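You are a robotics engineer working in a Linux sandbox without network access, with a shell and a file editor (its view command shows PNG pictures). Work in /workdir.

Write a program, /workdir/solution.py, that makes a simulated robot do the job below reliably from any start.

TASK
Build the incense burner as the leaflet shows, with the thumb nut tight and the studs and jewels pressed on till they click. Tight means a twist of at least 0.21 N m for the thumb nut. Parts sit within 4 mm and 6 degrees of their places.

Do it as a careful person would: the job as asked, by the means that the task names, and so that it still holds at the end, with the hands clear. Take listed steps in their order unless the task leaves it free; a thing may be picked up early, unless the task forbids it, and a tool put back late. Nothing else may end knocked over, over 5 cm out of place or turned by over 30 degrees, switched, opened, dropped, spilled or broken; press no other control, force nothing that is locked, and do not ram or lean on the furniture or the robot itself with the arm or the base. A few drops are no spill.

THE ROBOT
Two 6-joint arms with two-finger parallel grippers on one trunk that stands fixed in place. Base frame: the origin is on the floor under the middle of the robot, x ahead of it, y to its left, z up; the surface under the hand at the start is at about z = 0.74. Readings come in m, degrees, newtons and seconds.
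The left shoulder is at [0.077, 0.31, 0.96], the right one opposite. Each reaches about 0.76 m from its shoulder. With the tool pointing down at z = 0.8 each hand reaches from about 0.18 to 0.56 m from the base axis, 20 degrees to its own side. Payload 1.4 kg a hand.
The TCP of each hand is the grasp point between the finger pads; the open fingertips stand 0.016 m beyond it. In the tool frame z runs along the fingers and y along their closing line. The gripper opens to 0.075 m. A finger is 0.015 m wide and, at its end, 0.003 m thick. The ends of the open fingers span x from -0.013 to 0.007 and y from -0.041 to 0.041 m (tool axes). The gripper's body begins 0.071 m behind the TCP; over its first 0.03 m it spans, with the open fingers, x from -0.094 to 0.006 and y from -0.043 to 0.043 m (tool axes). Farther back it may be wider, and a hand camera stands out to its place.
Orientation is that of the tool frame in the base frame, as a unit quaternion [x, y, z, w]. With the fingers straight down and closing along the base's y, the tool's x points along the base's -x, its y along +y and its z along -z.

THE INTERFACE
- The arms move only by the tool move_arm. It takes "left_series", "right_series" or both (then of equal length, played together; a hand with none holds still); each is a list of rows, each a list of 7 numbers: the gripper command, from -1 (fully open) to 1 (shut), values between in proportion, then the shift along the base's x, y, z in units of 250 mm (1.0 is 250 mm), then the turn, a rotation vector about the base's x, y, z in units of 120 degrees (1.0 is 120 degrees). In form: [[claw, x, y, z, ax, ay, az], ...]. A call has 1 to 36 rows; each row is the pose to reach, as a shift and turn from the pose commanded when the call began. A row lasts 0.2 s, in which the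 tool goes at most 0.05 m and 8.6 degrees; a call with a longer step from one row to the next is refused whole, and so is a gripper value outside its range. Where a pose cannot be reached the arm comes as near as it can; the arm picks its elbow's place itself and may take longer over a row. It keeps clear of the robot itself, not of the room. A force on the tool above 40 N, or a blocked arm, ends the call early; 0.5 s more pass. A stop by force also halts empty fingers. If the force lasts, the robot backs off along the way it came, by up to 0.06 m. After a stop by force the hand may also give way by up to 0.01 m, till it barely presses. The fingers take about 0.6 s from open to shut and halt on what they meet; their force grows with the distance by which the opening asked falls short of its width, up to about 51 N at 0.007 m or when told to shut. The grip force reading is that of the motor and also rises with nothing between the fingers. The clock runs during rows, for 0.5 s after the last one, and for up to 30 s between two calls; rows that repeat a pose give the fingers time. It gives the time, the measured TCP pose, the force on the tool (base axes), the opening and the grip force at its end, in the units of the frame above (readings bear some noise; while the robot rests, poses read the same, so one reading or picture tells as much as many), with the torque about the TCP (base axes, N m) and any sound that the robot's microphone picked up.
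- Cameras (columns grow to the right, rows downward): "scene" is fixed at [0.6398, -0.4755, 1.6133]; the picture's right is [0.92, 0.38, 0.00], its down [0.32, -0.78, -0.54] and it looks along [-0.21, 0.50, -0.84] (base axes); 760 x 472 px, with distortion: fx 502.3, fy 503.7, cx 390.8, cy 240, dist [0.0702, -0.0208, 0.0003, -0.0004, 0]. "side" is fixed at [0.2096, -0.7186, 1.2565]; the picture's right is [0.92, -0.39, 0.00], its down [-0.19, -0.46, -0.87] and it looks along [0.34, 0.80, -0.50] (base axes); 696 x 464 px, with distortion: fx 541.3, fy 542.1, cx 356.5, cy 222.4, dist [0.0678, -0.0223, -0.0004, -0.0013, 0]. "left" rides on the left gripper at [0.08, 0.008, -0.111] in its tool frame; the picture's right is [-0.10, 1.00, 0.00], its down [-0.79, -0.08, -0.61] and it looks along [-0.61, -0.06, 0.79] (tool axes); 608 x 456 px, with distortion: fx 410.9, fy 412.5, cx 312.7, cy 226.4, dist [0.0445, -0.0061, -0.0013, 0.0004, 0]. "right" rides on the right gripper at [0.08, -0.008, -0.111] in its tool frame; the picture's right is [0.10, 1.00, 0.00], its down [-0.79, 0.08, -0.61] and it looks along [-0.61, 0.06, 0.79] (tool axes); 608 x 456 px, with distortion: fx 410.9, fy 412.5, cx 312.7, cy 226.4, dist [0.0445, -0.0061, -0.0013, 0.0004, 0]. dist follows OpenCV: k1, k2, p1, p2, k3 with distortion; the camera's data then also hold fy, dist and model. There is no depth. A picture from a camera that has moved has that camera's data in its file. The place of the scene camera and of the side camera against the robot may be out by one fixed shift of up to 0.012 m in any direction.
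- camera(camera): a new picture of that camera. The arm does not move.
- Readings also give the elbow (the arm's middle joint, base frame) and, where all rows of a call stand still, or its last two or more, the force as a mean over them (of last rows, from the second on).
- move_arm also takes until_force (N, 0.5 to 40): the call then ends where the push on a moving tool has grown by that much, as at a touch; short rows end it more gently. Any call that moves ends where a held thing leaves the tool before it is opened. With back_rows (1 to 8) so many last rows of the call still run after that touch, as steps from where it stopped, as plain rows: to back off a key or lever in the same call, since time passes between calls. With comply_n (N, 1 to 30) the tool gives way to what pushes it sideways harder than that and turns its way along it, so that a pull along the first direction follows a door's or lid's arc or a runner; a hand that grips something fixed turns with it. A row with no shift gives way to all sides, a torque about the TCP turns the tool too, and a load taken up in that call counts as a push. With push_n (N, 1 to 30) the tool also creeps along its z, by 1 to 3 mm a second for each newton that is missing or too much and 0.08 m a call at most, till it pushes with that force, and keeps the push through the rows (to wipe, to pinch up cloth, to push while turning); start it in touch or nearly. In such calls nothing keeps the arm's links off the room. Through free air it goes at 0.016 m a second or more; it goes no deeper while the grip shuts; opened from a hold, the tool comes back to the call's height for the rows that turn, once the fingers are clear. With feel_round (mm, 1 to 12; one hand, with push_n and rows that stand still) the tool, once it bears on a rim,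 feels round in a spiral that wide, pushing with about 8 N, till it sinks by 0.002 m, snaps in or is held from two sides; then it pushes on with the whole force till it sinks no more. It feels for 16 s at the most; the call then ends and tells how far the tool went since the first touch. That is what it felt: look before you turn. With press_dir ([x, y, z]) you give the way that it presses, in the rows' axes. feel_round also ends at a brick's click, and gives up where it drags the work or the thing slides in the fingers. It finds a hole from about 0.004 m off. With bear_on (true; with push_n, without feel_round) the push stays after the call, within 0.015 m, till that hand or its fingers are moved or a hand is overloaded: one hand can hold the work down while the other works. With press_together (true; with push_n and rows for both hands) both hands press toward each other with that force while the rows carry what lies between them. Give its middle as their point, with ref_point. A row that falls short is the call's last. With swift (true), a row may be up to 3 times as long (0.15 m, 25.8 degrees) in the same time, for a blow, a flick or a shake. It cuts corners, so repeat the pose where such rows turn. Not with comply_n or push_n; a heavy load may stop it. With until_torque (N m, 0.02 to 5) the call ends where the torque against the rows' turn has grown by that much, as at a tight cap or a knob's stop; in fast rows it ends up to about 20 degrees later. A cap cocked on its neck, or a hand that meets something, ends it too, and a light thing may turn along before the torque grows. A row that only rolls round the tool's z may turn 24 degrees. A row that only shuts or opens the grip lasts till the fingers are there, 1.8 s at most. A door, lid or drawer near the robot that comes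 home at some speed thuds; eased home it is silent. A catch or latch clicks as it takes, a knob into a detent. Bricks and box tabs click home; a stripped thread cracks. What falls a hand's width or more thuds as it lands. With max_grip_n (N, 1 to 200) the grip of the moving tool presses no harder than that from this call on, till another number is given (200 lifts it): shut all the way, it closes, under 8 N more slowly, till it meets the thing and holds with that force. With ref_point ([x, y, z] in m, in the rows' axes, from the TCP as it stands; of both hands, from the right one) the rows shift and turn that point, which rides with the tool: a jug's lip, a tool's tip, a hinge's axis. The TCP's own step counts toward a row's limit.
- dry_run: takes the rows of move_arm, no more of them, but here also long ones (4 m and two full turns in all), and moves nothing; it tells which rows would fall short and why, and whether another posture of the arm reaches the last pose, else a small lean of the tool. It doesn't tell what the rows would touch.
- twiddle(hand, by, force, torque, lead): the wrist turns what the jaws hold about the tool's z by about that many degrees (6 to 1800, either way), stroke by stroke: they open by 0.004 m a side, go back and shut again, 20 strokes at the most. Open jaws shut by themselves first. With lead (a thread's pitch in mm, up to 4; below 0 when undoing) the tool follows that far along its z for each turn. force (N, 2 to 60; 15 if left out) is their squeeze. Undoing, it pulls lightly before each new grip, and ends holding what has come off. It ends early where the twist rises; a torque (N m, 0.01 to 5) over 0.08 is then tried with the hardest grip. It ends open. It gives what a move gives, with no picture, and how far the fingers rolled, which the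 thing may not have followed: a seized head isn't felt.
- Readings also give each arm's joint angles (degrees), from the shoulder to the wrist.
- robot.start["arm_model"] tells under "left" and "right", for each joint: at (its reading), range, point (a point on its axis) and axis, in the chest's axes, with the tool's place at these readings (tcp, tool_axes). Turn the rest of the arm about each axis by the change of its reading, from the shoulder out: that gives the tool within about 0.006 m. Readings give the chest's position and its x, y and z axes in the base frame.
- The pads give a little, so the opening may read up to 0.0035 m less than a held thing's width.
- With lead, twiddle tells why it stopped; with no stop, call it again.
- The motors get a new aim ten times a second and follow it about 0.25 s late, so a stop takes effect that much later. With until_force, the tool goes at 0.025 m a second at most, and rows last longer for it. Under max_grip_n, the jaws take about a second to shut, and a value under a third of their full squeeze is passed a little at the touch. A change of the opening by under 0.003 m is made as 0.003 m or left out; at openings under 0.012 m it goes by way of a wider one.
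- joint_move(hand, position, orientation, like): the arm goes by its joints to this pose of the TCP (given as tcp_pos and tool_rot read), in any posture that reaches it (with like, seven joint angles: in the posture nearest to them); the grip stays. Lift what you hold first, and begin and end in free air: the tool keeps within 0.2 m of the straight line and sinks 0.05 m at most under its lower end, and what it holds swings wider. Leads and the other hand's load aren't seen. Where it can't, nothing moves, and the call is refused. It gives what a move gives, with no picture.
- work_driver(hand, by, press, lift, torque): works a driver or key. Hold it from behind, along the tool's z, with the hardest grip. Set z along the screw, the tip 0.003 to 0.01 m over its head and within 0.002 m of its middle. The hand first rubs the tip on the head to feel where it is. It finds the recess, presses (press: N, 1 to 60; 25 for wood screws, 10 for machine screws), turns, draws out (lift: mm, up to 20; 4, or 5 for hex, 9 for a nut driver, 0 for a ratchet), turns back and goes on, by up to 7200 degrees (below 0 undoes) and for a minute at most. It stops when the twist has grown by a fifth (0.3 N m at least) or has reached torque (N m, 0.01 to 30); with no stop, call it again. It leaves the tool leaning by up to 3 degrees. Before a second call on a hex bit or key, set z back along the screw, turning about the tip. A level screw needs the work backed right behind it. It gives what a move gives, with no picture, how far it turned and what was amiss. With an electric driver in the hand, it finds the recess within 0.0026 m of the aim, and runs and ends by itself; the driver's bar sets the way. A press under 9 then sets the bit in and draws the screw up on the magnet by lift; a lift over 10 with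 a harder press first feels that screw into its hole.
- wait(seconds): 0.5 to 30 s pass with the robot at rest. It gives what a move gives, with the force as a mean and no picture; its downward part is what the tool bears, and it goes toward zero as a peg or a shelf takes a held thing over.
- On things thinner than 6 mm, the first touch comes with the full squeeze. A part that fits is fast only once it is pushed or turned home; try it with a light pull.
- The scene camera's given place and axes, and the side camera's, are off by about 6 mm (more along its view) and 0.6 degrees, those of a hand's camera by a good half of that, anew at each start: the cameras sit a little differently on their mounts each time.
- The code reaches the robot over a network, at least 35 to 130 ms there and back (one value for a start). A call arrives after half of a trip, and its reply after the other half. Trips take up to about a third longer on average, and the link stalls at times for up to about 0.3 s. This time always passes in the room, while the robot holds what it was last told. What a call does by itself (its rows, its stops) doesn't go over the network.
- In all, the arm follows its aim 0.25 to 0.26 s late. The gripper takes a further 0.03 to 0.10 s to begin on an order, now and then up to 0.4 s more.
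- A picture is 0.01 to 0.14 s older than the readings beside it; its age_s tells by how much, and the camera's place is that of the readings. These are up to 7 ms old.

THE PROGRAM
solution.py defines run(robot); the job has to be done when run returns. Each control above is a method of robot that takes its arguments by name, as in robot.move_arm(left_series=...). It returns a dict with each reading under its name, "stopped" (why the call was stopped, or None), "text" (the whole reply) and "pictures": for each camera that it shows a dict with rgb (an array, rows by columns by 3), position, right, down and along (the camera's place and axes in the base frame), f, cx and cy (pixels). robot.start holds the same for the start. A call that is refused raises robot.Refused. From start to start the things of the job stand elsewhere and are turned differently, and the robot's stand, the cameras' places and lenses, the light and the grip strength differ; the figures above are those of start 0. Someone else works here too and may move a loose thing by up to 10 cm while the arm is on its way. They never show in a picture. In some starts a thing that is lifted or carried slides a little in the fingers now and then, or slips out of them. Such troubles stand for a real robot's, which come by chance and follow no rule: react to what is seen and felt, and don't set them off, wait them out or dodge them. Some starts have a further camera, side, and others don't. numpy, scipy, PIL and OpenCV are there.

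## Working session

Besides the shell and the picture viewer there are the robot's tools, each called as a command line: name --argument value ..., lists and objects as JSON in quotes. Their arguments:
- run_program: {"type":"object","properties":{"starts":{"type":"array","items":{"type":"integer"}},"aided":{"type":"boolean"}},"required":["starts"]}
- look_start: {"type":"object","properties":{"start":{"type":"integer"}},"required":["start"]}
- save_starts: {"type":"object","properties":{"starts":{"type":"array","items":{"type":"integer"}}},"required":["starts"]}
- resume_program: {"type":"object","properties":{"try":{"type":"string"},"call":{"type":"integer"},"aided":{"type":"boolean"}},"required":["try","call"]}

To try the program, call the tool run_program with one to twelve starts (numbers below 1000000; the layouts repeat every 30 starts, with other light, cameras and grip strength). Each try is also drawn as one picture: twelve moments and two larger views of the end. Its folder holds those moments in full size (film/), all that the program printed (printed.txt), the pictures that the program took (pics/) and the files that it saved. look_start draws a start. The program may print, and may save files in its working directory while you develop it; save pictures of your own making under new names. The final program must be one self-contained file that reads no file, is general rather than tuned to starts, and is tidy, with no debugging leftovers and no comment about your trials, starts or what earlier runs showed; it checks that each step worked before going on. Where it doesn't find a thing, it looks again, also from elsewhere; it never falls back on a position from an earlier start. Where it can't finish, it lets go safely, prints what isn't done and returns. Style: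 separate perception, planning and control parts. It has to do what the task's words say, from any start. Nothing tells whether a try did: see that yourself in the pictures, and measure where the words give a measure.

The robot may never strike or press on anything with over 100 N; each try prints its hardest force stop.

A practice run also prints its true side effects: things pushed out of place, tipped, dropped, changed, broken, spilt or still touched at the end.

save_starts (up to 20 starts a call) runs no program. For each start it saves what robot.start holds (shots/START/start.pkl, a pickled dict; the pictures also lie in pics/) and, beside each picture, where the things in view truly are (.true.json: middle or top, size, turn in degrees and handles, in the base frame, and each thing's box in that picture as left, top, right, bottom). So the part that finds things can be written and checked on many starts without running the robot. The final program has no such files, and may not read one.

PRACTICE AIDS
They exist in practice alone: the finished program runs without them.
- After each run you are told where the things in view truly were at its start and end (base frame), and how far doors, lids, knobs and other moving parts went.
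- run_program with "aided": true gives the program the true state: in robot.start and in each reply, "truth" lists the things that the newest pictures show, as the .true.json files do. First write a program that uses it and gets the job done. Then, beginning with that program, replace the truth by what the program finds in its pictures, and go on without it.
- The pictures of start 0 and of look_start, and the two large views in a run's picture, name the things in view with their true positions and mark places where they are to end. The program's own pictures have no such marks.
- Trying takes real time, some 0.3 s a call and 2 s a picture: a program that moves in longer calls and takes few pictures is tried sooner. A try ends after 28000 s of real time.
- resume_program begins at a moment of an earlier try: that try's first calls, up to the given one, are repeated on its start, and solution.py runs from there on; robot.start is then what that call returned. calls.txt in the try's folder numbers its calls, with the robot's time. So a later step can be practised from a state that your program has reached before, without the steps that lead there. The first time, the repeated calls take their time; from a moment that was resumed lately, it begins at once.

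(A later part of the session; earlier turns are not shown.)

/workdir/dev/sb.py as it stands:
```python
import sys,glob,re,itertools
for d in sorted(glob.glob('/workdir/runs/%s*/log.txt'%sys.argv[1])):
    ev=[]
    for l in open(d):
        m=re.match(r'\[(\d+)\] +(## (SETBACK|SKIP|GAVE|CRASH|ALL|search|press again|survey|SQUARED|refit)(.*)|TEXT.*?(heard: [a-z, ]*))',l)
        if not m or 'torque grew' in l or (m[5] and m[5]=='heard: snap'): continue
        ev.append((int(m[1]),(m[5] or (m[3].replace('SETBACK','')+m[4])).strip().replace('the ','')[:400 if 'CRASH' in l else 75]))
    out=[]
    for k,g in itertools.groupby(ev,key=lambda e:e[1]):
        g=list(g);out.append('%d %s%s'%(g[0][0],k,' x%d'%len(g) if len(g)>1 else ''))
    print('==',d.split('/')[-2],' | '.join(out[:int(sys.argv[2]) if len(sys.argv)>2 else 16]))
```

```bash
cd /workdir; python dev/sb.py 043 | sed -E 's/37 survey [^|]*\|//; s/[0-9]+ refit Squaring[^|]*\|//' | cut -c1-500
```

```text
== 043_start202  40 nut is not where it was | 176 right arm was stopped (stopped in row 10 (right hand): held thing left tool | 197 left arm falls short of its aim | 291 search stud | 458 left arm falls short of its aim | 796 search nut |  1044 SQUARED 0.1 | 1143 refit Lifting body [ 2.7 -0.1  0.   0.1 -0.1 -0.1] | 1260 ALL DONE
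== 043_start222   1076 SQUARED 0.5 | 1184 ALL DONE
== 043_start223  415 jewel cannot be taken as planned |  1070 SQUARED 0.6 | 1171 ALL DONE
== 043_start224  509 bead is not where it was |  902 SQUARED 0.5 | 1028 ALL DONE
== 043_start225  118 right arm was stopped (stopped in row 7 (right hand): held thing left tool; |  992 SQUARED 0.6 | 1117 ALL DONE
== 043_start226   889 SQUARED 0.3 | 1009 refit Lifting grate [-2.7  1.5 -0.  -0.5 -0.7  0. ] | 1063 refit Lifting lid [-1.8 -0.1  0.1 -0.1 -0.2  1.3] | 1082 ALL DONE
== 043_start227  240 right arm was stopped (stopped in row 15 (right hand): arm was blocked; com | 301 stud is not where it was | 808 capital is not where it was | 808 search capital |  1156 SQUARED -0.0 | 1286 ALL DONE
== 043_start228  220 stud lies another way round | 275 search stud | 348 no further stud is to be seen | 348 search stud | 423 no further stud is to be seen | 423 search stud | 438 search room for stud | 461 stud is not where it was |  1091 SQUARED 0.4 | 1123 refit Lifting body [ 4.7  0.1  0.1  0.1 -0.3 -2.4] | 1206 lid is not where it was | 1231 ALL DONE
== 043_start229  183 stud is not where it was | 325 stud lies another way round |  1018 SQUARED -0.0 | 1131 ALL DONE
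== 043_start230   986 SQUARED 0.3 | 1104 refit Lifting lid [-0.3 -1.4 -0.1  0.1  0.1 -0.1] | 1126 ALL DONE
== 043_start231  142 left arm was stopped (stopped in row 2 (left hand): arm was blocked (forear | 170 stud has shifted in fingers x4 | 439 stud does not find its way in | 451 stud has shifted in fingers x4 | 622 foot is not where it was | 731 stud is not where it was |  1468 SQUARED 0.9 | 1588 ALL DONE
== 043_start232  537 jewel is not in fingers x3 |  1087 SQUARED 0.1 | 1138 refit Lifting body [ 4.7 -0.7  0.1 -0.1 -0.1 -2. ] | 1243 ALL DONE
```

```bash
cd /workdir; ls; wc -l src/*.py; for d in runs/043_*; do echo $d $(grep -c 'heard: snap' $d/log.txt) $(grep -c 'heard: pop' $d/log.txt); done; cat dev/build.sh; cat dev/x7.py
```

```text
__pycache__
dev
pics
runs
shots
solution.py
src
start0
   145 src/a_geometry.py
   202 src/b_shapes.py
    44 src/c_parts.py
   163 src/d_robot.py
   255 src/e_picture.py
   176 src/f_detect.py
   147 src/g_belief.py
   361 src/h_world.py
   143 src/i_routes.py
   350 src/j_plans.py
   174 src/k_arms.py
   318 src/l_skills.py
   381 src/m_fitting.py
   259 src/n_job.py
  3118 total
runs/043_start202 8 0
runs/043_start222 8 0
runs/043_start223 8 0
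runs/043_start224 8 0
runs/043_start225 8 0
runs/043_start226 8 0
runs/043_start227 8 0
runs/043_start228 8 0
runs/043_start229 8 0
runs/043_start230 8 0
runs/043_start231 8 0
runs/043_start232 8 0
#!/bin/sh
cd /workdir && cat src/*.py dev/hooks.py "$@" > solution.py && python -m py_compile solution.py
Job.MOVES_PER_CHORE=14
def experiment(robot):
    if robot.start['t']>1: job=resume(robot)[0]
    else: job=Job(robot);job.skills.survey()
    while True:
        try: job.build();say('ALL DONE');break
        except Setback as e:
            if LEAFLET[0].name in('stud','jewel') and LEAFLET[0].name in str(e).split(':')[0]: say('SKIP');del LEAFLET[0]
            else: say('GAVE UP');break
    job.withdraw();checkpoint((job,),'end')
```

```bash
cd /workdir; grep -n -i 'blocked' runs/043_*/log.txt | cut -c1-330 | head -20
```

```text
runs/043_start227/log.txt:370:[240]    TEXT move_arm stopped in row 15 (right hand): the arm was blocked; the commanded pose is now the measured one ['the right forearm leant on something, up to 12 N', 'stopped in row 15 (right hand): the arm was blocked; the commanded pose is now the measured one']
runs/043_start227/log.txt:371:[240] ## SETBACK the right arm was stopped (stopped in row 15 (right hand): the arm was blocked; the commanded pose is now the measured one)
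runs/043_start231/log.txt:224:[142]    TEXT move_arm stopped in row 2 (left hand): the arm was blocked (forearm on something outside); the commanded pose is now the measured one ['the left forearm leant on something, up to 44 N', 'hardest press of base, trunk or arm so far: 44 N', 'stopped in row 2 (left hand): the arm was block
runs/043_start231/log.txt:225:[142] ## SETBACK the left arm was stopped (stopped in row 2 (left hand): the arm was blocked (forearm on something outside); the commanded pose is now the measured one)
```

```bash
cd /workdir; sed -n 352,380p runs/043_start227/log.txt | cut -c1-400; echo ------; sed -n 205,235p runs/043_start231/log.txt | cut -c1-400; grep -l 'leant on' runs/04*/log.txt runs/03[3-9]*/log.txt
```

```text
[222]      gap l 18.4 -> 18.4 0.1
[224]     fit left foot n68 sup 0.76 surprise 1.2 [ 2.9  1.2 -1.7 -0.   0.3 -0.3]
[224]     fit left stud n172 sup 0.79 surprise 1.7 [ 2.3 -0.7  1.1 -0.3  0.2 -0.2]
[224]     fit left stud n172 sup 0.80 surprise 0.6 [-0.2  0.1  0.2 -0.1  0.  -0.1]
[225]       nudge l [-0.   3.3  2.8] -> [-1.4 -0.7 -1.   0.   0.2 -0.2] F [-0.9, 0.2, 0.1]
[226]       nudge l [ 1.5  5.9 23. ] -> [ 2.7 -0.6  1.2 -0.1  0.1 -0.4] F [1.2, 1.1, 0.9]
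[227]     fit left foot n57 sup 0.82 surprise 1.3 [-1.5 -1.3 -0.1 -0.1  0.2 -0.2]
[227]     fit left stud n168 sup 0.76 surprise 2.2 [ 0.2 -0.7  0.6  0.1 -0.2  0.2]
[228]       nudge l [ 4.3  3.5 10.7] -> [-1.6  0.  -1.2  0.   0.1  0. ] F [-1.6, 1.2, 2.2]
[229]       nudge l [-1.6  0.  -1.2] -> [-2.4 -0.5 -1.6  0.2  0.3  0.1] F [-2.8, 2.3, 2.0]
[230]       nudge l [-2.4 -0.5 -1.6] -> [-1.5  0.7 -1.5  0.  -0.   0.4] F [-2.9, -0.4, 0.8]
[231]       nudge l [-1.5  0.7 -1.5] -> [ 1.2 -0.8  0.2  0.1 -0.2  0.2] F [-0.6, -0.9, -0.1]
[232]      gap l 0.0 -> 3.4 49.9
[233]     fit left stud n112 sup 0.84 surprise 1.1 [ 0.2 -0.2  0.1 -1.  -0.  -0.4]
[235]     fit left stud n113 sup 0.88 surprise 0.6 [ 0.5 -0.2 -0.2 -0.2 -0.  -0.1]
[235] ## pass cost 5.4 [467. -90. 903.]
[238]     fit left stud n109 sup 0.83 surprise 0.6 [ 0.1  0.3  0.1 -0.   0.  -0.1]
[239]      gap r 27.8 -> 28.2 0.0
[240]    TEXT move_arm stopped in row 15 (right hand): the arm was blocked; the commanded pose is now the measured one ['the right forearm leant on something, up to 12 N', 'stopped in row 15 (right hand): the arm was blocked; the commanded pose is now the measured one']
[240] ## SETBACK the right arm was stopped (stopped in row 15 (right hand): the arm was blocked; the commanded pose is now the measured one)
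[240] ## pass cost 5.5 [ 387.  -42. 1024.]
[243]     fit left stud n105 sup 0.75 surprise 0.9 [ 0.3 -0.3  0.2 -0.2 -0.1 -0.1]
[244]      gap r 27.8 -> 28.2 0.0
[246]     fit right stud n124 sup 0.89 surprise 1.0 [-2.4 -1.  -1.2 -0.4 -0.1 -0.4]
[247]       nudge r [ 10.8 -23.8   0.2] -> [ 1.4 -1.4  0.9  0.2  0.1  0.2] F [1.1, -1.3, 0.1]
[248]     fit right stud n124 sup 0.86 surprise 1.1 [-0.1  0.5 -0.5 -0.5 -0.2 -0.2]
[249]       nudge r [  4.5 -11.2   1.5] -> [-0.9 -0.2  1.1  0.3  0.1 -0.2] F [2.4, -1.0, 0.0]
[250]      gap r 0.0 -> 11.8 50.0
[252]      gap l 10.4 -> 10.4 0.0
------
[125]     fit right stud n172 sup 0.71 surprise 0.8 [-1.1 -0.8  0.3 -0.4 -0.  -0.3]
[125]     fit right stud n172 sup 0.71 surprise 0.5 [-0.3  0.   0.2 -0.1 -0.1 -0.1]
[126]       nudge r [ 2.7  2.3 25.7] -> [ 0.1  0.5  0.5  0.1 -0.1  0.3] F [1.7, 0.2, 0.8]
[127]     fit right foot None
[127]     fit right foot None
[127]     fit right stud n168 sup 0.71 surprise 0.6 [ 0.2  0.1  0.2 -0.  -0.2 -0. ]
[128]       nudge r [-0.   0.3 10.3] -> [-1.2 -1.5 -0.8 -0.2  0.5 -0.2] F [0.0, -0.8, 0.4]
[129]       nudge r [-1.2 -1.5 -0.8] -> [-0.4 -0.7 -0.5 -0.1 -0.1 -0.3] F [0.1, -0.5, 1.2]
[130]      gap r 0.0 -> 3.4 59.2
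[131]     fit right stud n107 sup 0.89 surprise 1.3 [ 0.8 -0.  -0.   0.9 -0.1  0.6]
[133]     fit right stud n103 sup 0.88 surprise 0.8 [ 0.8 -0.1 -0.3  0.3  0.1  0.2]
[133] ## pass cost 4.2 [214. 160. 947.]
[136]     fit right stud n102 sup 0.82 surprise 0.3 [ 0.   0.1  0.1  0.1 -0.   0. ]
[137]      gap l 27.8 -> 28.3 0.0
[138]    TEXT move_arm None ['the left forearm leant on something, up to 14 N']
[139]    TEXT move_arm None ['the left forearm leant on something, up to 30 N']
[140]     fit left stud n138 sup 0.79 surprise 1.4 [ 2.3  1.2 -2.9 -0.3  0.2  0.5]
[141]    TEXT move_arm None ['the left forearm leant on something, up to 44 N', 'hardest press of base, trunk or arm so far: 44 N']
[141]       nudge l [-2.6 -5.7  8.4] -> [-1.3 -5.   4.3  1.9 -3.  -2.2] F [2.4, -15.8, 18.9]
[142]    TEXT move_arm stopped in row 2 (left hand): the arm was blocked (forearm on something outside); the commanded pose is now the measured one ['the left forearm leant on something, up to 44 N', 'hardest press of base, trunk or arm so far: 44 N', 'stopped in row 2 (left hand): the arm was blocked (forearm on something outside); the commanded pose is now the measured one']
[142] ## SETBACK the left arm was stopped (stopped in row 2 (left hand): the arm was blocked (forearm on something outside); the commanded pose is now the measured one)
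[143]    TEXT move_arm None ['the left forearm leant on something, up to 24 N', 'hardest press of base, trunk or arm so far: 44 N']
[143] ## pass cost 4.7 [366. 103. 947.]
[144]    TEXT move_arm None ['the left forearm leant on something, up to 24 N', 'hardest press of base, trunk or arm so far: 44 N']
[145]     fit right stud n103 sup 0.52 surprise 0.4 [ 0.2  0.2  0.2  0.  -0.   0.1]
[145]     fit right stud n55 sup 0.58 surprise 3.0 [  3.    1.    4.   16.8  -5.5 -12.6]
[146]    TEXT move_arm None ['the left forearm leant on something, up to 21 N', 'hardest press of base, trunk or arm so far: 44 N']
[146]      gap l 27.8 -> 28.3 0.0
[147]    TEXT move_arm None ['the left forearm leant on something, up to 23 N', 'hardest press of base, trunk or arm so far: 44 N']
[148]     fit left stud n130 sup 0.77 surprise 1.3 [-2.8 -0.9  1.4  0.1 -0.   0.2]
[149]    TEXT move_arm None ['hardest press of base, trunk or arm so far: 44 N']
runs/040_start202/log.txt
runs/043_start227/log.txt
runs/043_start231/log.txt
```

```bash
cd /workdir; grep -h -o "the [a-z ]* leant on [a-z ]*, up to [0-9]* N" runs/04*/log.txt runs/03[3-9]*/log.txt | sort | uniq -c; cat src/i_routes.py; cat src/k_arms.py
```

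```text
      1 the left forearm leant on something, up to 14 N
      1 the left forearm leant on something, up to 21 N
      1 the left forearm leant on something, up to 23 N
      2 the left forearm leant on something, up to 24 N
      1 the left forearm leant on something, up to 30 N
      2 the left forearm leant on something, up to 44 N
      1 the right forearm leant on something, up to 11 N
      1 the right forearm leant on something, up to 12 N
      1 the right forearm leant on something, up to 14 N
      1 the right forearm leant on something, up to 22 N
      1 the right forearm leant on something, up to 6 N
      1 the right forearm leant on something, up to 79 N
# =============================================================================
# Planning: clearance and routes
# =============================================================================

PARKED = np.array([0.0, -15, 117.5, 77.5, 0, 0])


class Room:
    """The table's edges, the walls beside it and the leaflet on it, from where bare table was seen."""

    LEAFLET_WIDTH, LEAFLET_TOP, LEAFLET_LEAN = 0.40, 1.03, math.radians(28)

    def __init__(self, world):
        bare = cv2.morphologyEx(world.table_top().astype(np.uint8), cv2.MORPH_OPEN, np.ones((3, 3), np.uint8))
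        xs, ys = world.cells[:, 0, 0], world.cells[0, :, 1]
        self.near = xs[np.argmax(bare.sum(1) > 25)]
        columns = np.flatnonzero(bare.sum(0) > 6)
        self.right, self.left = (ys[columns[0]], ys[columns[-1]]) if len(columns) else (-0.35, 0.45)
        far = np.maximum((bare * xs[:, None]).max(0), 0.64)
        width = round(self.LEAFLET_WIDTH / world.CELL)
        starts = [i for i in range(len(ys) - width) if self.right <= ys[i] <= self.left - self.LEAFLET_WIDTH]
        fronts = np.array([np.percentile(far[i:i + width], 90) for i in starts] or [0.64])
        self.front = fronts.min()
        blocked = ys[starts][fronts < self.front + 0.015] if starts else np.array([-1.0, 1.0])
        self.leaflet = blocked.min(), blocked.max() + self.LEAFLET_WIDTH

    def holds(self, x, y, radius):
        """Whether something that wide has room on the table there."""
        return self.near + radius < x < self.front - radius and self.right + radius < y < self.left - radius

    def distance(self, points):
        x, y, z = points.T
        sides = np.minimum(y - min(self.right - 0.05, -0.40), max(self.left + 0.02, 0.46) - y)
        leaflet = np.maximum.reduce([
            (self.front - x) * math.cos(self.LEAFLET_LEAN) + (z - TABLE_Z) * math.sin(self.LEAFLET_LEAN),
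            self.leaflet[0] - y, y - self.leaflet[1], z - self.LEAFLET_TOP])
        return np.minimum.reduce([sides, leaflet, body_distance(points)])


def ball_gaps(balls, others):
    """For each ball, its distance to the nearest of the others."""
    a, b = balls[:, :3], others[:, :3]
    squares = (a * a).sum(1)[:, None] + (b * b).sum(1) - 2 * a @ b.T
    return (np.sqrt(np.maximum(squares, 0)) - others[:, 3]).min(1) - balls[:, 3]


def cloud_balls(shape, pose):
    return np.column_stack([apply(pose, shape.cloud), np.zeros(len(shape.cloud))])


class Obstacles:
    """What one arm has to keep clear of, with the other arm where it is or at the joints given."""

    def __init__(self, world, room, side, but=(), other_joints=None):
        self.hand, self.room = world.hands[side], room
        self.other_arm = world.hands[OTHER[side]].balls(other_joints)
        self.other_arm[FINGERS:, 3] += ARM_GUARD
        self.things = [(inverse(thing.pose), thing.shape, thing.middle) for thing in world.things + world.ghosts()
                       if thing not in but and not thing.rides_on(self.hand)]
        self.load = np.concatenate([np.zeros((0, 4))] + [
            cloud_balls(thing.shape, inverse(self.hand.pose) @ thing.pose) for thing in world.riders(self.hand)])

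    def gaps(self, balls):
        """For the balls of an arm, fingers first: the distance to the nearest obstacle other than the table top."""
        centres, radii = balls[:, :3], balls[:, 3]
        distance = self.room.distance(centres)
        for to_local, shape, middle in self.things:
            near = ((centres - middle) ** 2).sum(1) < (shape.size + radii + 0.04) ** 2
            if near.any():
                distance[near] = np.minimum(distance[near], shape.distance(apply(to_local, centres[near])))
        gaps = np.minimum(distance - radii, ball_gaps(balls, self.other_arm))
        limbs = slice(FINGERS, len(self.other_arm))
        gaps[limbs] = np.minimum(gaps[limbs], ball_gaps(balls[limbs], self.other_arm[:FINGERS]) - ARM_GUARD)
        return gaps

    def clearance(self, joints):
        balls = np.concatenate([self.hand.balls(joints), carried(self.hand.pose_at(joints), self.load)])
        return min(self.gaps(balls).min(), (balls[:, 2] - balls[:, 3]).min() - TABLE_Z,
                   2 * body_room(self.hand.side, joints, self.hand.gap))

    def clearance_at(self, tool):
        joints = self.hand.joints_for(tool)
        return -math.inf if joints is None else self.clearance(joints)


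def joint_distance(a, b):
    """Roughly how far the hand's parts move between two postures."""
    return norm(np.radians(b - a) * [0.45, 0.45, 0.4, 0.24, 0.17, 0.13])


def way_into_the_open(obstacles, joints, margin):
    """Short steps, each the one that gains most room, by which an arm gets out of a tight place."""
    way = [joints]
    while len(way) < 6 and obstacles.clearance(way[-1]) < 0.04:
        pose = obstacles.hand.pose_at(way[-1])
        steps = [way[-1] + step * 0.025 / joint_distance(0, step) for step in np.concatenate([np.eye(6), -np.eye(6)])]
        steps += [obstacles.hand.joints_for(moved(pose, step * 0.025)) for step in np.concatenate([np.eye(3), -np.eye(3)])]
        steps = [step for step in steps if step is not None and joint_margin(step) > margin]
        best = max([way[-1]] + steps, key=obstacles.clearance)
        if best is way[-1]:
            break
        way.append(best)
    return way[1:]


def ways_up(obstacles, joints):
    """Ways, as lists of postures, on which a route may leave a posture or, backwards, arrive at it."""
    hand, ways = obstacles.hand, [[]]
    margin = np.clip(joint_margin(joints) - 0.5, 2, 12)
    escape = way_into_the_open(obstacles, joints, margin)
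    for before, height in [([], 0.04), ([], 0.09), (escape, 0.0), (escape, 0.12), (escape, 0.22)]:
        pose = hand.pose_at((before or [joints])[-1])
        inward = unit((arm_base(hand.side) - pose[:3, 3]) * [1, 1, 0])
        raised = [hand.joints_for(moved(pose, (UP + inward * back) * height), margin) for back in (0, 0.3, 0.6, 1.0, 1.6)]
        ways += [before + [posture] for posture in raised if posture is not None][:1]
    return ways


def plan_route(obstacles, goal):
    """Postures to pass through on a clear way to the goal, or None; a roomy way is preferred."""
    start = obstacles.hand.joints
    ends = [(joints, obstacles.clearance(joints) - 3 * MM) for joints in (start, goal)]

    @functools.cache
    def passable(a, b, margin):
        postures = np.linspace(a, b, int(joint_distance(np.array(a), np.array(b)) / 0.018) + 3)[1:]
        return all(obstacles.clearance(joints) > min(margin, *(gap + 9 * margin * joint_distance(end, joints) for end, gap in ends))
                   for joints in postures)

    def length(route):
        return sum(joint_distance(a, b) + 0.03 for a, b in zip(route, route[1:]))

    if passable(tuple(start), tuple(goal), 0.022):
        return [goal]
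    drawn_in = [[np.concatenate([end[:1], bent, [0, end[5]]]) for end in (start, goal)]
                for bent in ((15, 85, 55), (-5, 90, 70), (-15, 110, 70), (-10, 100, 10))]
    routes = sorted(([start] + up + over + down[::-1] + [goal]
                     for up, down in itertools.product(ways_up(obstacles, start), ways_up(obstacles, goal))
                     for over in [[]] + drawn_in + [[(a + b) / 2] for a, b in drawn_in]), key=length)
    return next((route[1:] for margin in (0.022, 0.008) for route in routes
                 if all(passable(tuple(a), tuple(b), margin) for a, b in zip(route, route[1:]))), None)


# =============================================================================
# Control: the arms
# =============================================================================


class Setback(Exception):
    """Something did not go as planned; the step can be tried again."""


def eased(count):
    u = np.arange(1, count + 1) / count
    return 0.3 * u + 0.7 * u * u * (3 - 2 * u)


class Arms:
    """Turns true poses into rows for the robot, and books its readings and pictures in the world."""

    ROW_SHIFT, ROW_TURN, ROWS = 0.045, math.radians(8), 18

    def __init__(self, robot, world):
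        self.robot, self.world = robot, world
        self.read = {}
        self._book(robot.start)
        self.aim, self.commanded = dict(self.read), dict(self.read)
        self.push = {side: np.zeros(3) for side in SIDES}
        self.gap_asked = {side: hand.gap for side, hand in world.hands.items()}

    def _listen(self, reply):
        for line in re.findall(r'heard.*', reply.get('text', '')):
            for sound in re.findall(r'snap|click|pop', line):
                self.world.hear(sound)
        return reply

    def _book(self, reply):
        self.reply = self._listen(reply)
        for side in SIDES:
            self.read[side] = pose_from_reading(reply[f'{side}_tcp_pos'], reply[f'{side}_tool_rot'])
            joints = solve_joints(side, self.read[side], -20)
            if joints is None:
                joints = joints_from_reading(side, reply[f'{side}_joint angles'])
            self.world.read_arm(side, joints, reply[f'{side}_finger_gap'])

    def _row_share(self, a, b):
        step = twist_between(a, b)
        return max(norm(step[:3]) / self.ROW_SHIFT, norm(step[3:]) / self.ROW_TURN)

    def _spaced(self, pose_at, least=1):
        """Poses along a path given over 0..1, near enough to each other for rows."""
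        count = least
        while True:
            poses = [pose_at(u) for u in eased(count)]
            share = max(map(self._row_share, [pose_at(0.0)] + poses, poses))
            if share <= 1:
                return poses
            count = math.ceil(count * share)

    def _toward(self, side, aim, least=1):
        start = self.aim[side]
        twist = twist_between(start, aim)
        return self._spaced(lambda u: twisted(start, u * twist), least)

    def _stages(self, side, aims, pushes):
        """Yields a command for each row, with the aim and the push that it serves."""
        last = self.commanded[side]
        for aim, push in zip(aims, pushes):
            joints = solve_joints(side, aim, -20) if push.any() else None
            command = aim if joints is None else tool_pose(side, leaning(side, joints, push))
            for share in np.linspace(0, 1, 2 + int(self._row_share(last, command) - 0.01))[1:]:
                yield twisted(last, share * twist_between(last, command)), aim, push
            last = command

    def send(self, side, aims, pushes=None, **options):
        claw = float(np.clip(1 - 2 * self.gap_asked[side] / FULL_GAP, -1, 1))
        stages = list(self._stages(side, aims, pushes or [self.push[side]] * len(aims)))
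        for first in range(0, len(stages), self.ROWS):
            chunk = stages[first:first + self.ROWS]
            commands = [self.commanded[side]] + [stage[0] for stage in chunk]
            rows = [[claw] + (twist_between(commands[0], pose) / spread(250, 120)).tolist() for pose in commands[1:]]
            try:
                self._book(self.robot.move_arm(**{f'{side}_series': rows}, **options))
            except self.robot.Refused as refusal:
                raise Setback(f'a move was refused ({refusal})') from refusal
            self.commanded[side], self.aim[side], self.push[side] = chunk[-1]
            if self.reply['stopped']:
                self._start_afresh(side)
                raise Setback(f'the {side} arm was stopped ({self.reply["stopped"]})')
            for row, short in re.findall(r'row (\d+):.*?short by ([\d.]+) m', self.reply['text'])[-1:]:
                before, missed = commands[int(row) - 1:int(row) + 1]
                back = twist_between(missed, before)
                self.commanded[side] = twisted(missed, back * min(1.0, float(short) / (norm(back[:3]) + 1e-6)))
                _, self.aim[side], self.push[side] = chunk[int(row) - 1]
                raise Setback(f'the {side} arm falls short of its aim')

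    def _start_afresh(self, side):
        self.aim[side] = self.commanded[side] = self.read[side]
        self.push[side] = np.zeros(3)

    def glide(self, side, aim, rows=1):
        aims = self._toward(side, aim, rows)
        self.send(side, aims + aims[-1:])

    def bear(self, side, force, aim=None):
        """Eases the push of the pads on what they touch up or down to a force."""
        twist = twist_between(self.aim[side], self.aim[side] if aim is None else aim)
        shares = (0.2, 0.4, 0.6, 0.8, 1, 1, 1)
        self.send(side, [twisted(self.aim[side], u * twist) for u in shares],
                  [self.push[side] * (1 - u) + force * u for u in shares])

    def follow(self, side, route):
        """Goes through free air, by way of the postures of a route."""
        if self._row_share(self.commanded[side], self.read[side]) > 0.25:
            self._start_afresh(side)
        start, aims = self.world.hands[side].joints, []
        for a, b in zip([start] + route, route):
            aims += self._spaced(lambda u: tool_pose(side, a + (b - a) * u), 2)
        self.send(side, aims + aims[-1:])
        if self._row_share(self.commanded[side], self.read[side]) > 1.2:
            self._start_afresh(side)
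            raise Setback(f'the {side} arm has not arrived')

    def relax(self, side):
        """Takes the strain off whatever the hand touches."""
        self.glide(side, self.read[side], 2)

    def joints_for(self, side, pose):
        joints = self.world.hands[side].joints_for(pose, -2)
        if joints is None:
            raise Setback(f'a pose is out of the {side} arm\'s reach')
        return joints

    def aim_for(self, side, pose, gain=1.0):
        """The present aim, moved by what the tool is off a pose."""
        return twisted(self.aim[side], gain * twist_between(self.read[side], tool_pose(side, self.joints_for(side, pose))))

    def nudge(self, side, pose, gain=1.0):
        aim = self.aim_for(side, pose, gain)
        self.glide(side, aim, 1 + int(norm(aim[:3, 3] - self.aim[side][:3, 3]) / 0.012))

    def settle(self, side, pose, axis, sideways, lengthways, tries=8):
        """Nudges until the tool rests near enough to a pose, across and along an axis, or is blocked."""
        needed = self.aim_for(side, pose)
        for attempt in range(tries):
            error = twist_between(self.world.hands[side].pose, pose)
            along = error[:3] @ axis
            if abs(along) < lengthways and norm(error[:3] - along * axis) < sideways and norm(error[3:]) < 0.02:
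                break
            if attempt and norm(self.aim[side][:3, 3] - needed[:3, 3]) > 12 * MM:
                break
            self.nudge(side, pose, 0.75 if attempt else 1.0)

    def turn(self, side, axis, angle, **options):
        """Turns the tool about the z axis of a pose, as far as the arm allows, with the push that it has."""
        hand, postures = self.world.hands[side], []
        for each in np.linspace(0, angle, 2 + int(abs(angle) / 7)):
            joints = hand.joints_for(axis @ turn_z(each) @ inverse(axis) @ hand.pose, 3)
            if joints is None and postures:
                break
            postures.append(hand.joints if joints is None else joints)
        lead = twist_between(tool_pose(side, postures[0]), self.aim[side])
        self.send(side, [twisted(tool_pose(side, joints), lead) for joints in postures[1:] + postures[-1:]], **options)

    def set_gap(self, side, gap, **options):
        self.gap_asked[side] = gap
        self.send(side, [self.aim[side]] * 2, **options)

    def picture(self, name, data=None):
        picture = Picture(name, data or self._listen(self.robot.camera(camera=name))['pictures'][name])
        if name in SIDES:
            known = self.world.cameras.get(name)
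            mount = known.local if known else inverse(self.read[name]) @ picture.nominal
            picture.mask_fingers(mount, self.world.hands[name].gap)
        return picture
```

```bash
cd /workdir; ls runs/043_start231 runs/043_start231/film runs/043_start231/cp | head -70; ls runs/043_start231/pics | sed -n 40,70p; sed -n 136,150p runs/043_start231/calls.txt | cut -c1-300; cat dev/hooks.py
```

```text
runs/043_start231:
calls.txt
cp
film
film.png
fits.pkl
log.txt
moves.pkl
ov
pics
printed.txt
shots.pkl
solution.py

runs/043_start231/cp:
0037_stud_t80.2.pkl
0143_stud_t213.5.pkl
0172_stud_t250.8.pkl
0185_stud_t264.1.pkl
0198_stud_t277.4.pkl
0268_stud_t381.7.pkl
0440_stud_t579.3.pkl
0453_stud_t592.6.pkl
0530_stud_t695.5.pkl
0543_stud_t708.0.pkl
0556_stud_t721.3.pkl
0622_stud_t833.9.pkl
0672_stud_t903.2.pkl
0726_stud_t987.4.pkl
0731_stud_t999.4.pkl
0787_stud_t1083.6.pkl
0856_jewel_t1185.5.pkl
0885_jewel_t1226.2.pkl
0912_jewel_t1262.9.pkl
0932_jewel_t1291.3.pkl
0978_jewel_t1352.3.pkl
0998_jewel_t1377.4.pkl
1020_jewel_t1406.6.pkl
1057_band_t1462.1.pkl
1088_bead_t1503.3.pkl
1119_band_t1544.8.pkl
1149_neck_t1581.5.pkl
1181_capital_t1618.3.pkl
1210_washer_t1651.5.pkl
1237_nut_t1684.0.pkl
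1272_screw_t1732.3.pkl
1445_rework_t2046.4.pkl
1468_body_t2070.7.pkl
1505_liner_t2117.4.pkl
1538_grate_t2160.6.pkl
1562_lid_t2188.3.pkl
1589_end_t2228.0.pkl

runs/043_start231/film:
00_0s.png
01_101s.png
02_247s.png
03_423s.png
04_529s.png
05_683s.png
06_756s.png
07_977s.png
08_1204s.png
09_1487s.png
10_1832s.png
11_2228s.png
044_right.png
047_right.json
047_right.png
052_right.json
052_right.png
054_right.json
054_right.png
058_right.json
058_right.png
060_right.json
060_right.png
064_right.json
064_right.png
066_right.json
066_right.png
072_right.json
072_right.png
077_right.json
077_right.png
080_right.json
080_right.png
085_right.json
085_right.png
087_right.json
087_right.png
089_right.json
089_right.png
092_right.json
092_right.png
097_right.json
097_right.png
136 204.1 s camera
137 205.1 s move_arm
138 209.3 s move_arm
139 210.4 s move_arm
140 210.4 s camera
141 211.4 s move_arm
142 212.4 s move_arm
143 213.5 s move_arm
144 218.2 s move_arm
145 218.2 s camera
146 219.3 s move_arm
147 221.7 s move_arm
148 221.7 s camera
149 222.7 s move_arm
150 224.1 s move_arm

# ---------------------------------------------------------------- dev hooks
import pickle,time,sys,traceback,io
np.set_printoptions(precision=1,suppress=True,linewidth=220)
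_LOG=open('log.txt','w',buffering=1)
_S=dict(call=0,pic=0,moves=[])
def log(*a): print('[%d]'%_S['call'],*a,file=_LOG)
def say(*a): log('##',*a)
class _Robot:
    def __init__(s,r): s._r=r;s.start=r.start;s.Refused=r.Refused
    def __getattr__(s,n):
        f=getattr(s._r,n)
        def g(**k):
            r=f(**k);_S['call']+=1
            if n!='camera':
                extra=[l for l in r['text'].split('\n') if l and 'allow' not in l and not l.startswith(('t:','left_','right_','chest','stops so'))]
                if extra or r['stopped']: log('   TEXT',n,r['stopped'],extra)
            if 't' in r: _S['t']=r['t']
            if 'truth' in r: _S['truth']=r['truth']
            return r
        return g
def _wrap(cls,name):
    def deco(f):
        old=getattr(cls,name);setattr(cls,name,lambda s,*a,**k:f(old,s,*a,**k))
    return deco
def mmdeg(t): return np.r_[t[:3]/MM,np.degrees(t[3:])]
@_wrap(Arms,'send')
def _(old,s,side,aims,*a,**k):
    a0,r0=s.aim[side],s.read[side]
    try: old(s,side,aims,*a,**k)
    finally: _S['moves'].append((side,a0,r0,aims[-1],s.read[side],len(aims),sys._getframe(2).f_code.co_name,s.reply[side+'_force']))
@_wrap(Arms,'nudge')
def _(old,s,side,pose,*a,**k):
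    e0=mmdeg(twist_between(pose,s.world.hands[side].pose));old(s,side,pose,*a,**k)
    log('      nudge',side[0],e0[:3],'->',mmdeg(twist_between(pose,s.world.hands[side].pose)),'F',s.reply[side+'_force'])
@_wrap(Setback,'__init__')
def _(old,s,*a): old(s,*a);say('SETBACK',*a)
def _trace(cls,name,pre=None,post=None):
    @_wrap(cls,name)
    def _(old,s,*a,**k):
        if pre: pre(s,*a,**k)
        r=old(s,*a,**k)
        if post: post(s,*a,**k)
        return r
def _at(tag): return lambda s,*a:log('   ',tag,s.thing.name,'AT',mmdeg(s.seat.error(s.thing))-[0,0,s.seat.gate/MM*(tag not in('home',)),0,0,0],'F',s.arms.reply[s.side+'_force'])
for _n in ('look','hover','sink','rub','bears_on_gate'): _trace(Fitting,_n,None,_at(_n))
def _tilt(g): return round(math.degrees(math.atan2(-g.tool[:3,0]@g.away,-g.tool[:3,2]@g.away)))
_trace(Fitting,'run',lambda s:say('fit',s.thing.name,s.side,'cost %.1f'%s.setting.cost,'tilt',_tilt(s.load.grasp),s.world.hands[s.side].joints_for(s.setting.tool).round()))
_trace(Fitting,'run',None,lambda s:say('DONE',s.thing.name,mmdeg(s.seat.error(s.thing)),'clicked'*(s.thing in s.world.clicked),'cpu %.0f'%time.process_time()))
_trace(Job,'move',lambda s,o,w:o and say('move',w,o.side,'cost %.1f'%o.cost,'tilt',_tilt(o.grasp),(o.thing.middle/MM).round(),'to',(o.seat.pose[:3,3]/MM).round()))
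_trace(Job,'advance',lambda s,step,seats:checkpoint((s,),step.name))
_trace(Job,'rework',lambda s,k,seat:(checkpoint((s,),'rework'),say('refit',k.__name__,seat.name,mmdeg(seat.error(s.occupant(seat))))))
_trace(Job,'tighten',lambda s,seat:checkpoint((s,),'screw'))
_trace(Job,'make_room',lambda s,t:say('search room for',t.name))
_trace(Arms,'turn',None,lambda s,side,ax,ang,**k: log('      turn %.0f'%ang,'torque',s.reply[side+'_wrist_torque'][2],'F',s.reply[side+'_force'],'roll %.0f'%s.world.hands[side].joints[5]))
_trace(Twisting,'look',None,lambda s:log('   foot',(s.world.foot.pose[:2,3]/MM).round(),'%.1f cap %.1f'%(heading(s.world.foot.pose[:3,0]),wrap(heading(s.world.named('capital')[0].local[:3,0]),90)),s.thing.name,mmdeg(s.seat.error(s.thing))))
_trace(Tightening,'run',lambda s:say('tighten',s.side),lambda s:say('TIGHT',mmdeg(s.seat.error(s.thing))))
_trace(Squaring,'run',lambda s:say('square',s.side,'%.1f'%s.askew),lambda s:say('SQUARED %.1f'%s.askew))
_trace(Skills,'pass_over',lambda s,side,m:say('pass cost %.1f'%m.cost,(m.giving[:3,3]/MM).round()))
_trace(Skills,'search',lambda s,n,*a:say('search',n))
_trace(Skills,'survey',None,lambda s:say('survey',[(t.name,round(float(t.evidence))) for t in s.world.things if t.evidence<8],[n for n,c in COUNTS.items() if len(s.world.named(n))<c]))
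_trace(Arms,'bear',None,lambda s,side,f,*a:log('     lean',f,'F',s.reply[side+'_force']))
@_wrap(Arms,'set_gap')
def _(old,s,side,gap,**k):
    old(s,side,gap,**k);log('     gap',side[0],'%.1f -> %.1f'%(gap/MM,s.world.hands[side].gap/MM),s.reply[side+'_grasp_force'])
@_wrap(Arms,'picture')
def _(old,s,*a,**k):
    p=old(s,*a,**k);p.call=_S['call'];_S.setdefault('shots',{})[p.call]={h:(v.joints,v.gap) for h,v in s.world.hands.items()};return p
def overlay(p,fit,name):
    pix=fit.outline.pixels;c=(pix.min(0)+pix.max(0))/2;r=max((pix.max(0)-pix.min(0)).max()/2+12,45)
    sc=160/r;M=np.array([[sc,0,160-c[0]*sc],[0,sc,160-c[1]*sc]])
    im=cv2.warpAffine((255*(np.clip(p.rgb[...,::-1],0,255)/255.)**.7).astype(np.uint8),M,(320,320),flags=cv2.INTER_CUBIC)
    for u,ok in zip(pix*sc+M[:,2],(np.abs(fit.misses)<1)&(fit.weights>.4)): cv2.circle(im,(int(u[0]*16),int(u[1]*16)),10,(0,255,0) if ok else (0,0,255),-1,cv2.LINE_AA,4)
    if p.name in SIDES: im=im[::-1,::-1].copy()
    cv2.putText(im,'%d %s %s %.2f s%.1f'%(p.call,p.name[0],name,fit.support,fit.surprise),(2,12),0,.45,(0,255,255),1)
    os.makedirs('ov',exist_ok=True);cv2.imwrite('ov/%04d_%s.jpg'%(p.call,name),im)
@_wrap(World,'fit')
def _(old,s,p,t,*a,**k):
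    fit=old(s,p,t,*a,**k)
    if fit is None: log('    fit',p.name,t.name,None)
    else:
        pose=t.shape.alike(s.cameras[p.name].pose@fit.pose,t.pose)
        log('    fit',p.name,t.name,'n%d sup %.2f surprise %.1f'%(fit.count,fit.support,fit.surprise),mmdeg(twist_between(t.pose,pose)));overlay(p,fit,t.name)
        if not a and fit.support>.4:
            C=inverse(s.cameras[p.name].pose);_S.setdefault('fits',[]).append((p.call,p.name,t.name,fit.pose,fit.support,p.mount,p.finger_gap,C@t.pose,isinstance(t.parent,Hand),[(o.name,C@o.pose) for o in s.things if o is not t and norm(o.middle-t.middle)<.2]))
    return fit
class _P(pickle.Pickler):
    def persistent_id(s,o):
        if isinstance(o,Shape): return ('shape',o.name)
        if isinstance(o,_Robot): return ('robot',0)
        if isinstance(o,type) and globals().get(o.__name__) is o: return ('class',o.__name__)
def checkpoint(obj,tag):
    os.makedirs('cp',exist_ok=True)
    with open('cp/%04d_%s_t%.1f.pkl'%(_S['call'],tag,_S.get('t',0)),'wb') as f: _P(f).dump((obj,_S['call']))
def restore(path,robot=None):
    class U(pickle.Unpickler):
        def persistent_load(s,i): return SHAPES[i[1]] if i[0]=='shape' else robot if i[0]=='robot' else globals()[i[1]]
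    obj,_S['call']=U(open(path,'rb')).load();return obj
def run(robot):
    try: experiment(_Robot(robot))
    except Exception: log("## CRASH",*[l.strip()[:90] for l in traceback.format_exc().splitlines() if not any(x in l for x in ("old","lambda",", in _","~~","^^"))][-5:]);print("crashed")
    log('cpu %.0f'%time.process_time());pickle.dump(_S['moves'],open('moves.pkl','wb'));pickle.dump(_S.get('shots'),open('shots.pkl','wb'));pickle.dump(_S.get('fits'),open('fits.pkl','wb'))

_trace(Skills,'lay_down',lambda s,side,st:say('lay',s.loads[side].thing.name,side,(st.tool[:3,3]/MM).round(),'lie %.0f'%angle_between((st.tool@s.loads[side].thing.local)[:3,2],UP)))
def _loud(name):
    @_wrap(Job,name)
    def _(old,s,*a):
        try: return old(s,*a)
        except Setback: raise
        except Exception:
            log("## CRASH",*[l.strip()[:90] for l in traceback.format_exc().splitlines() if not any(x in l for x in ("old","lambda",", in _","~~","^^"))][-9:]);raise
for _n in ('advance','rework','tighten'): _loud(_n)
```

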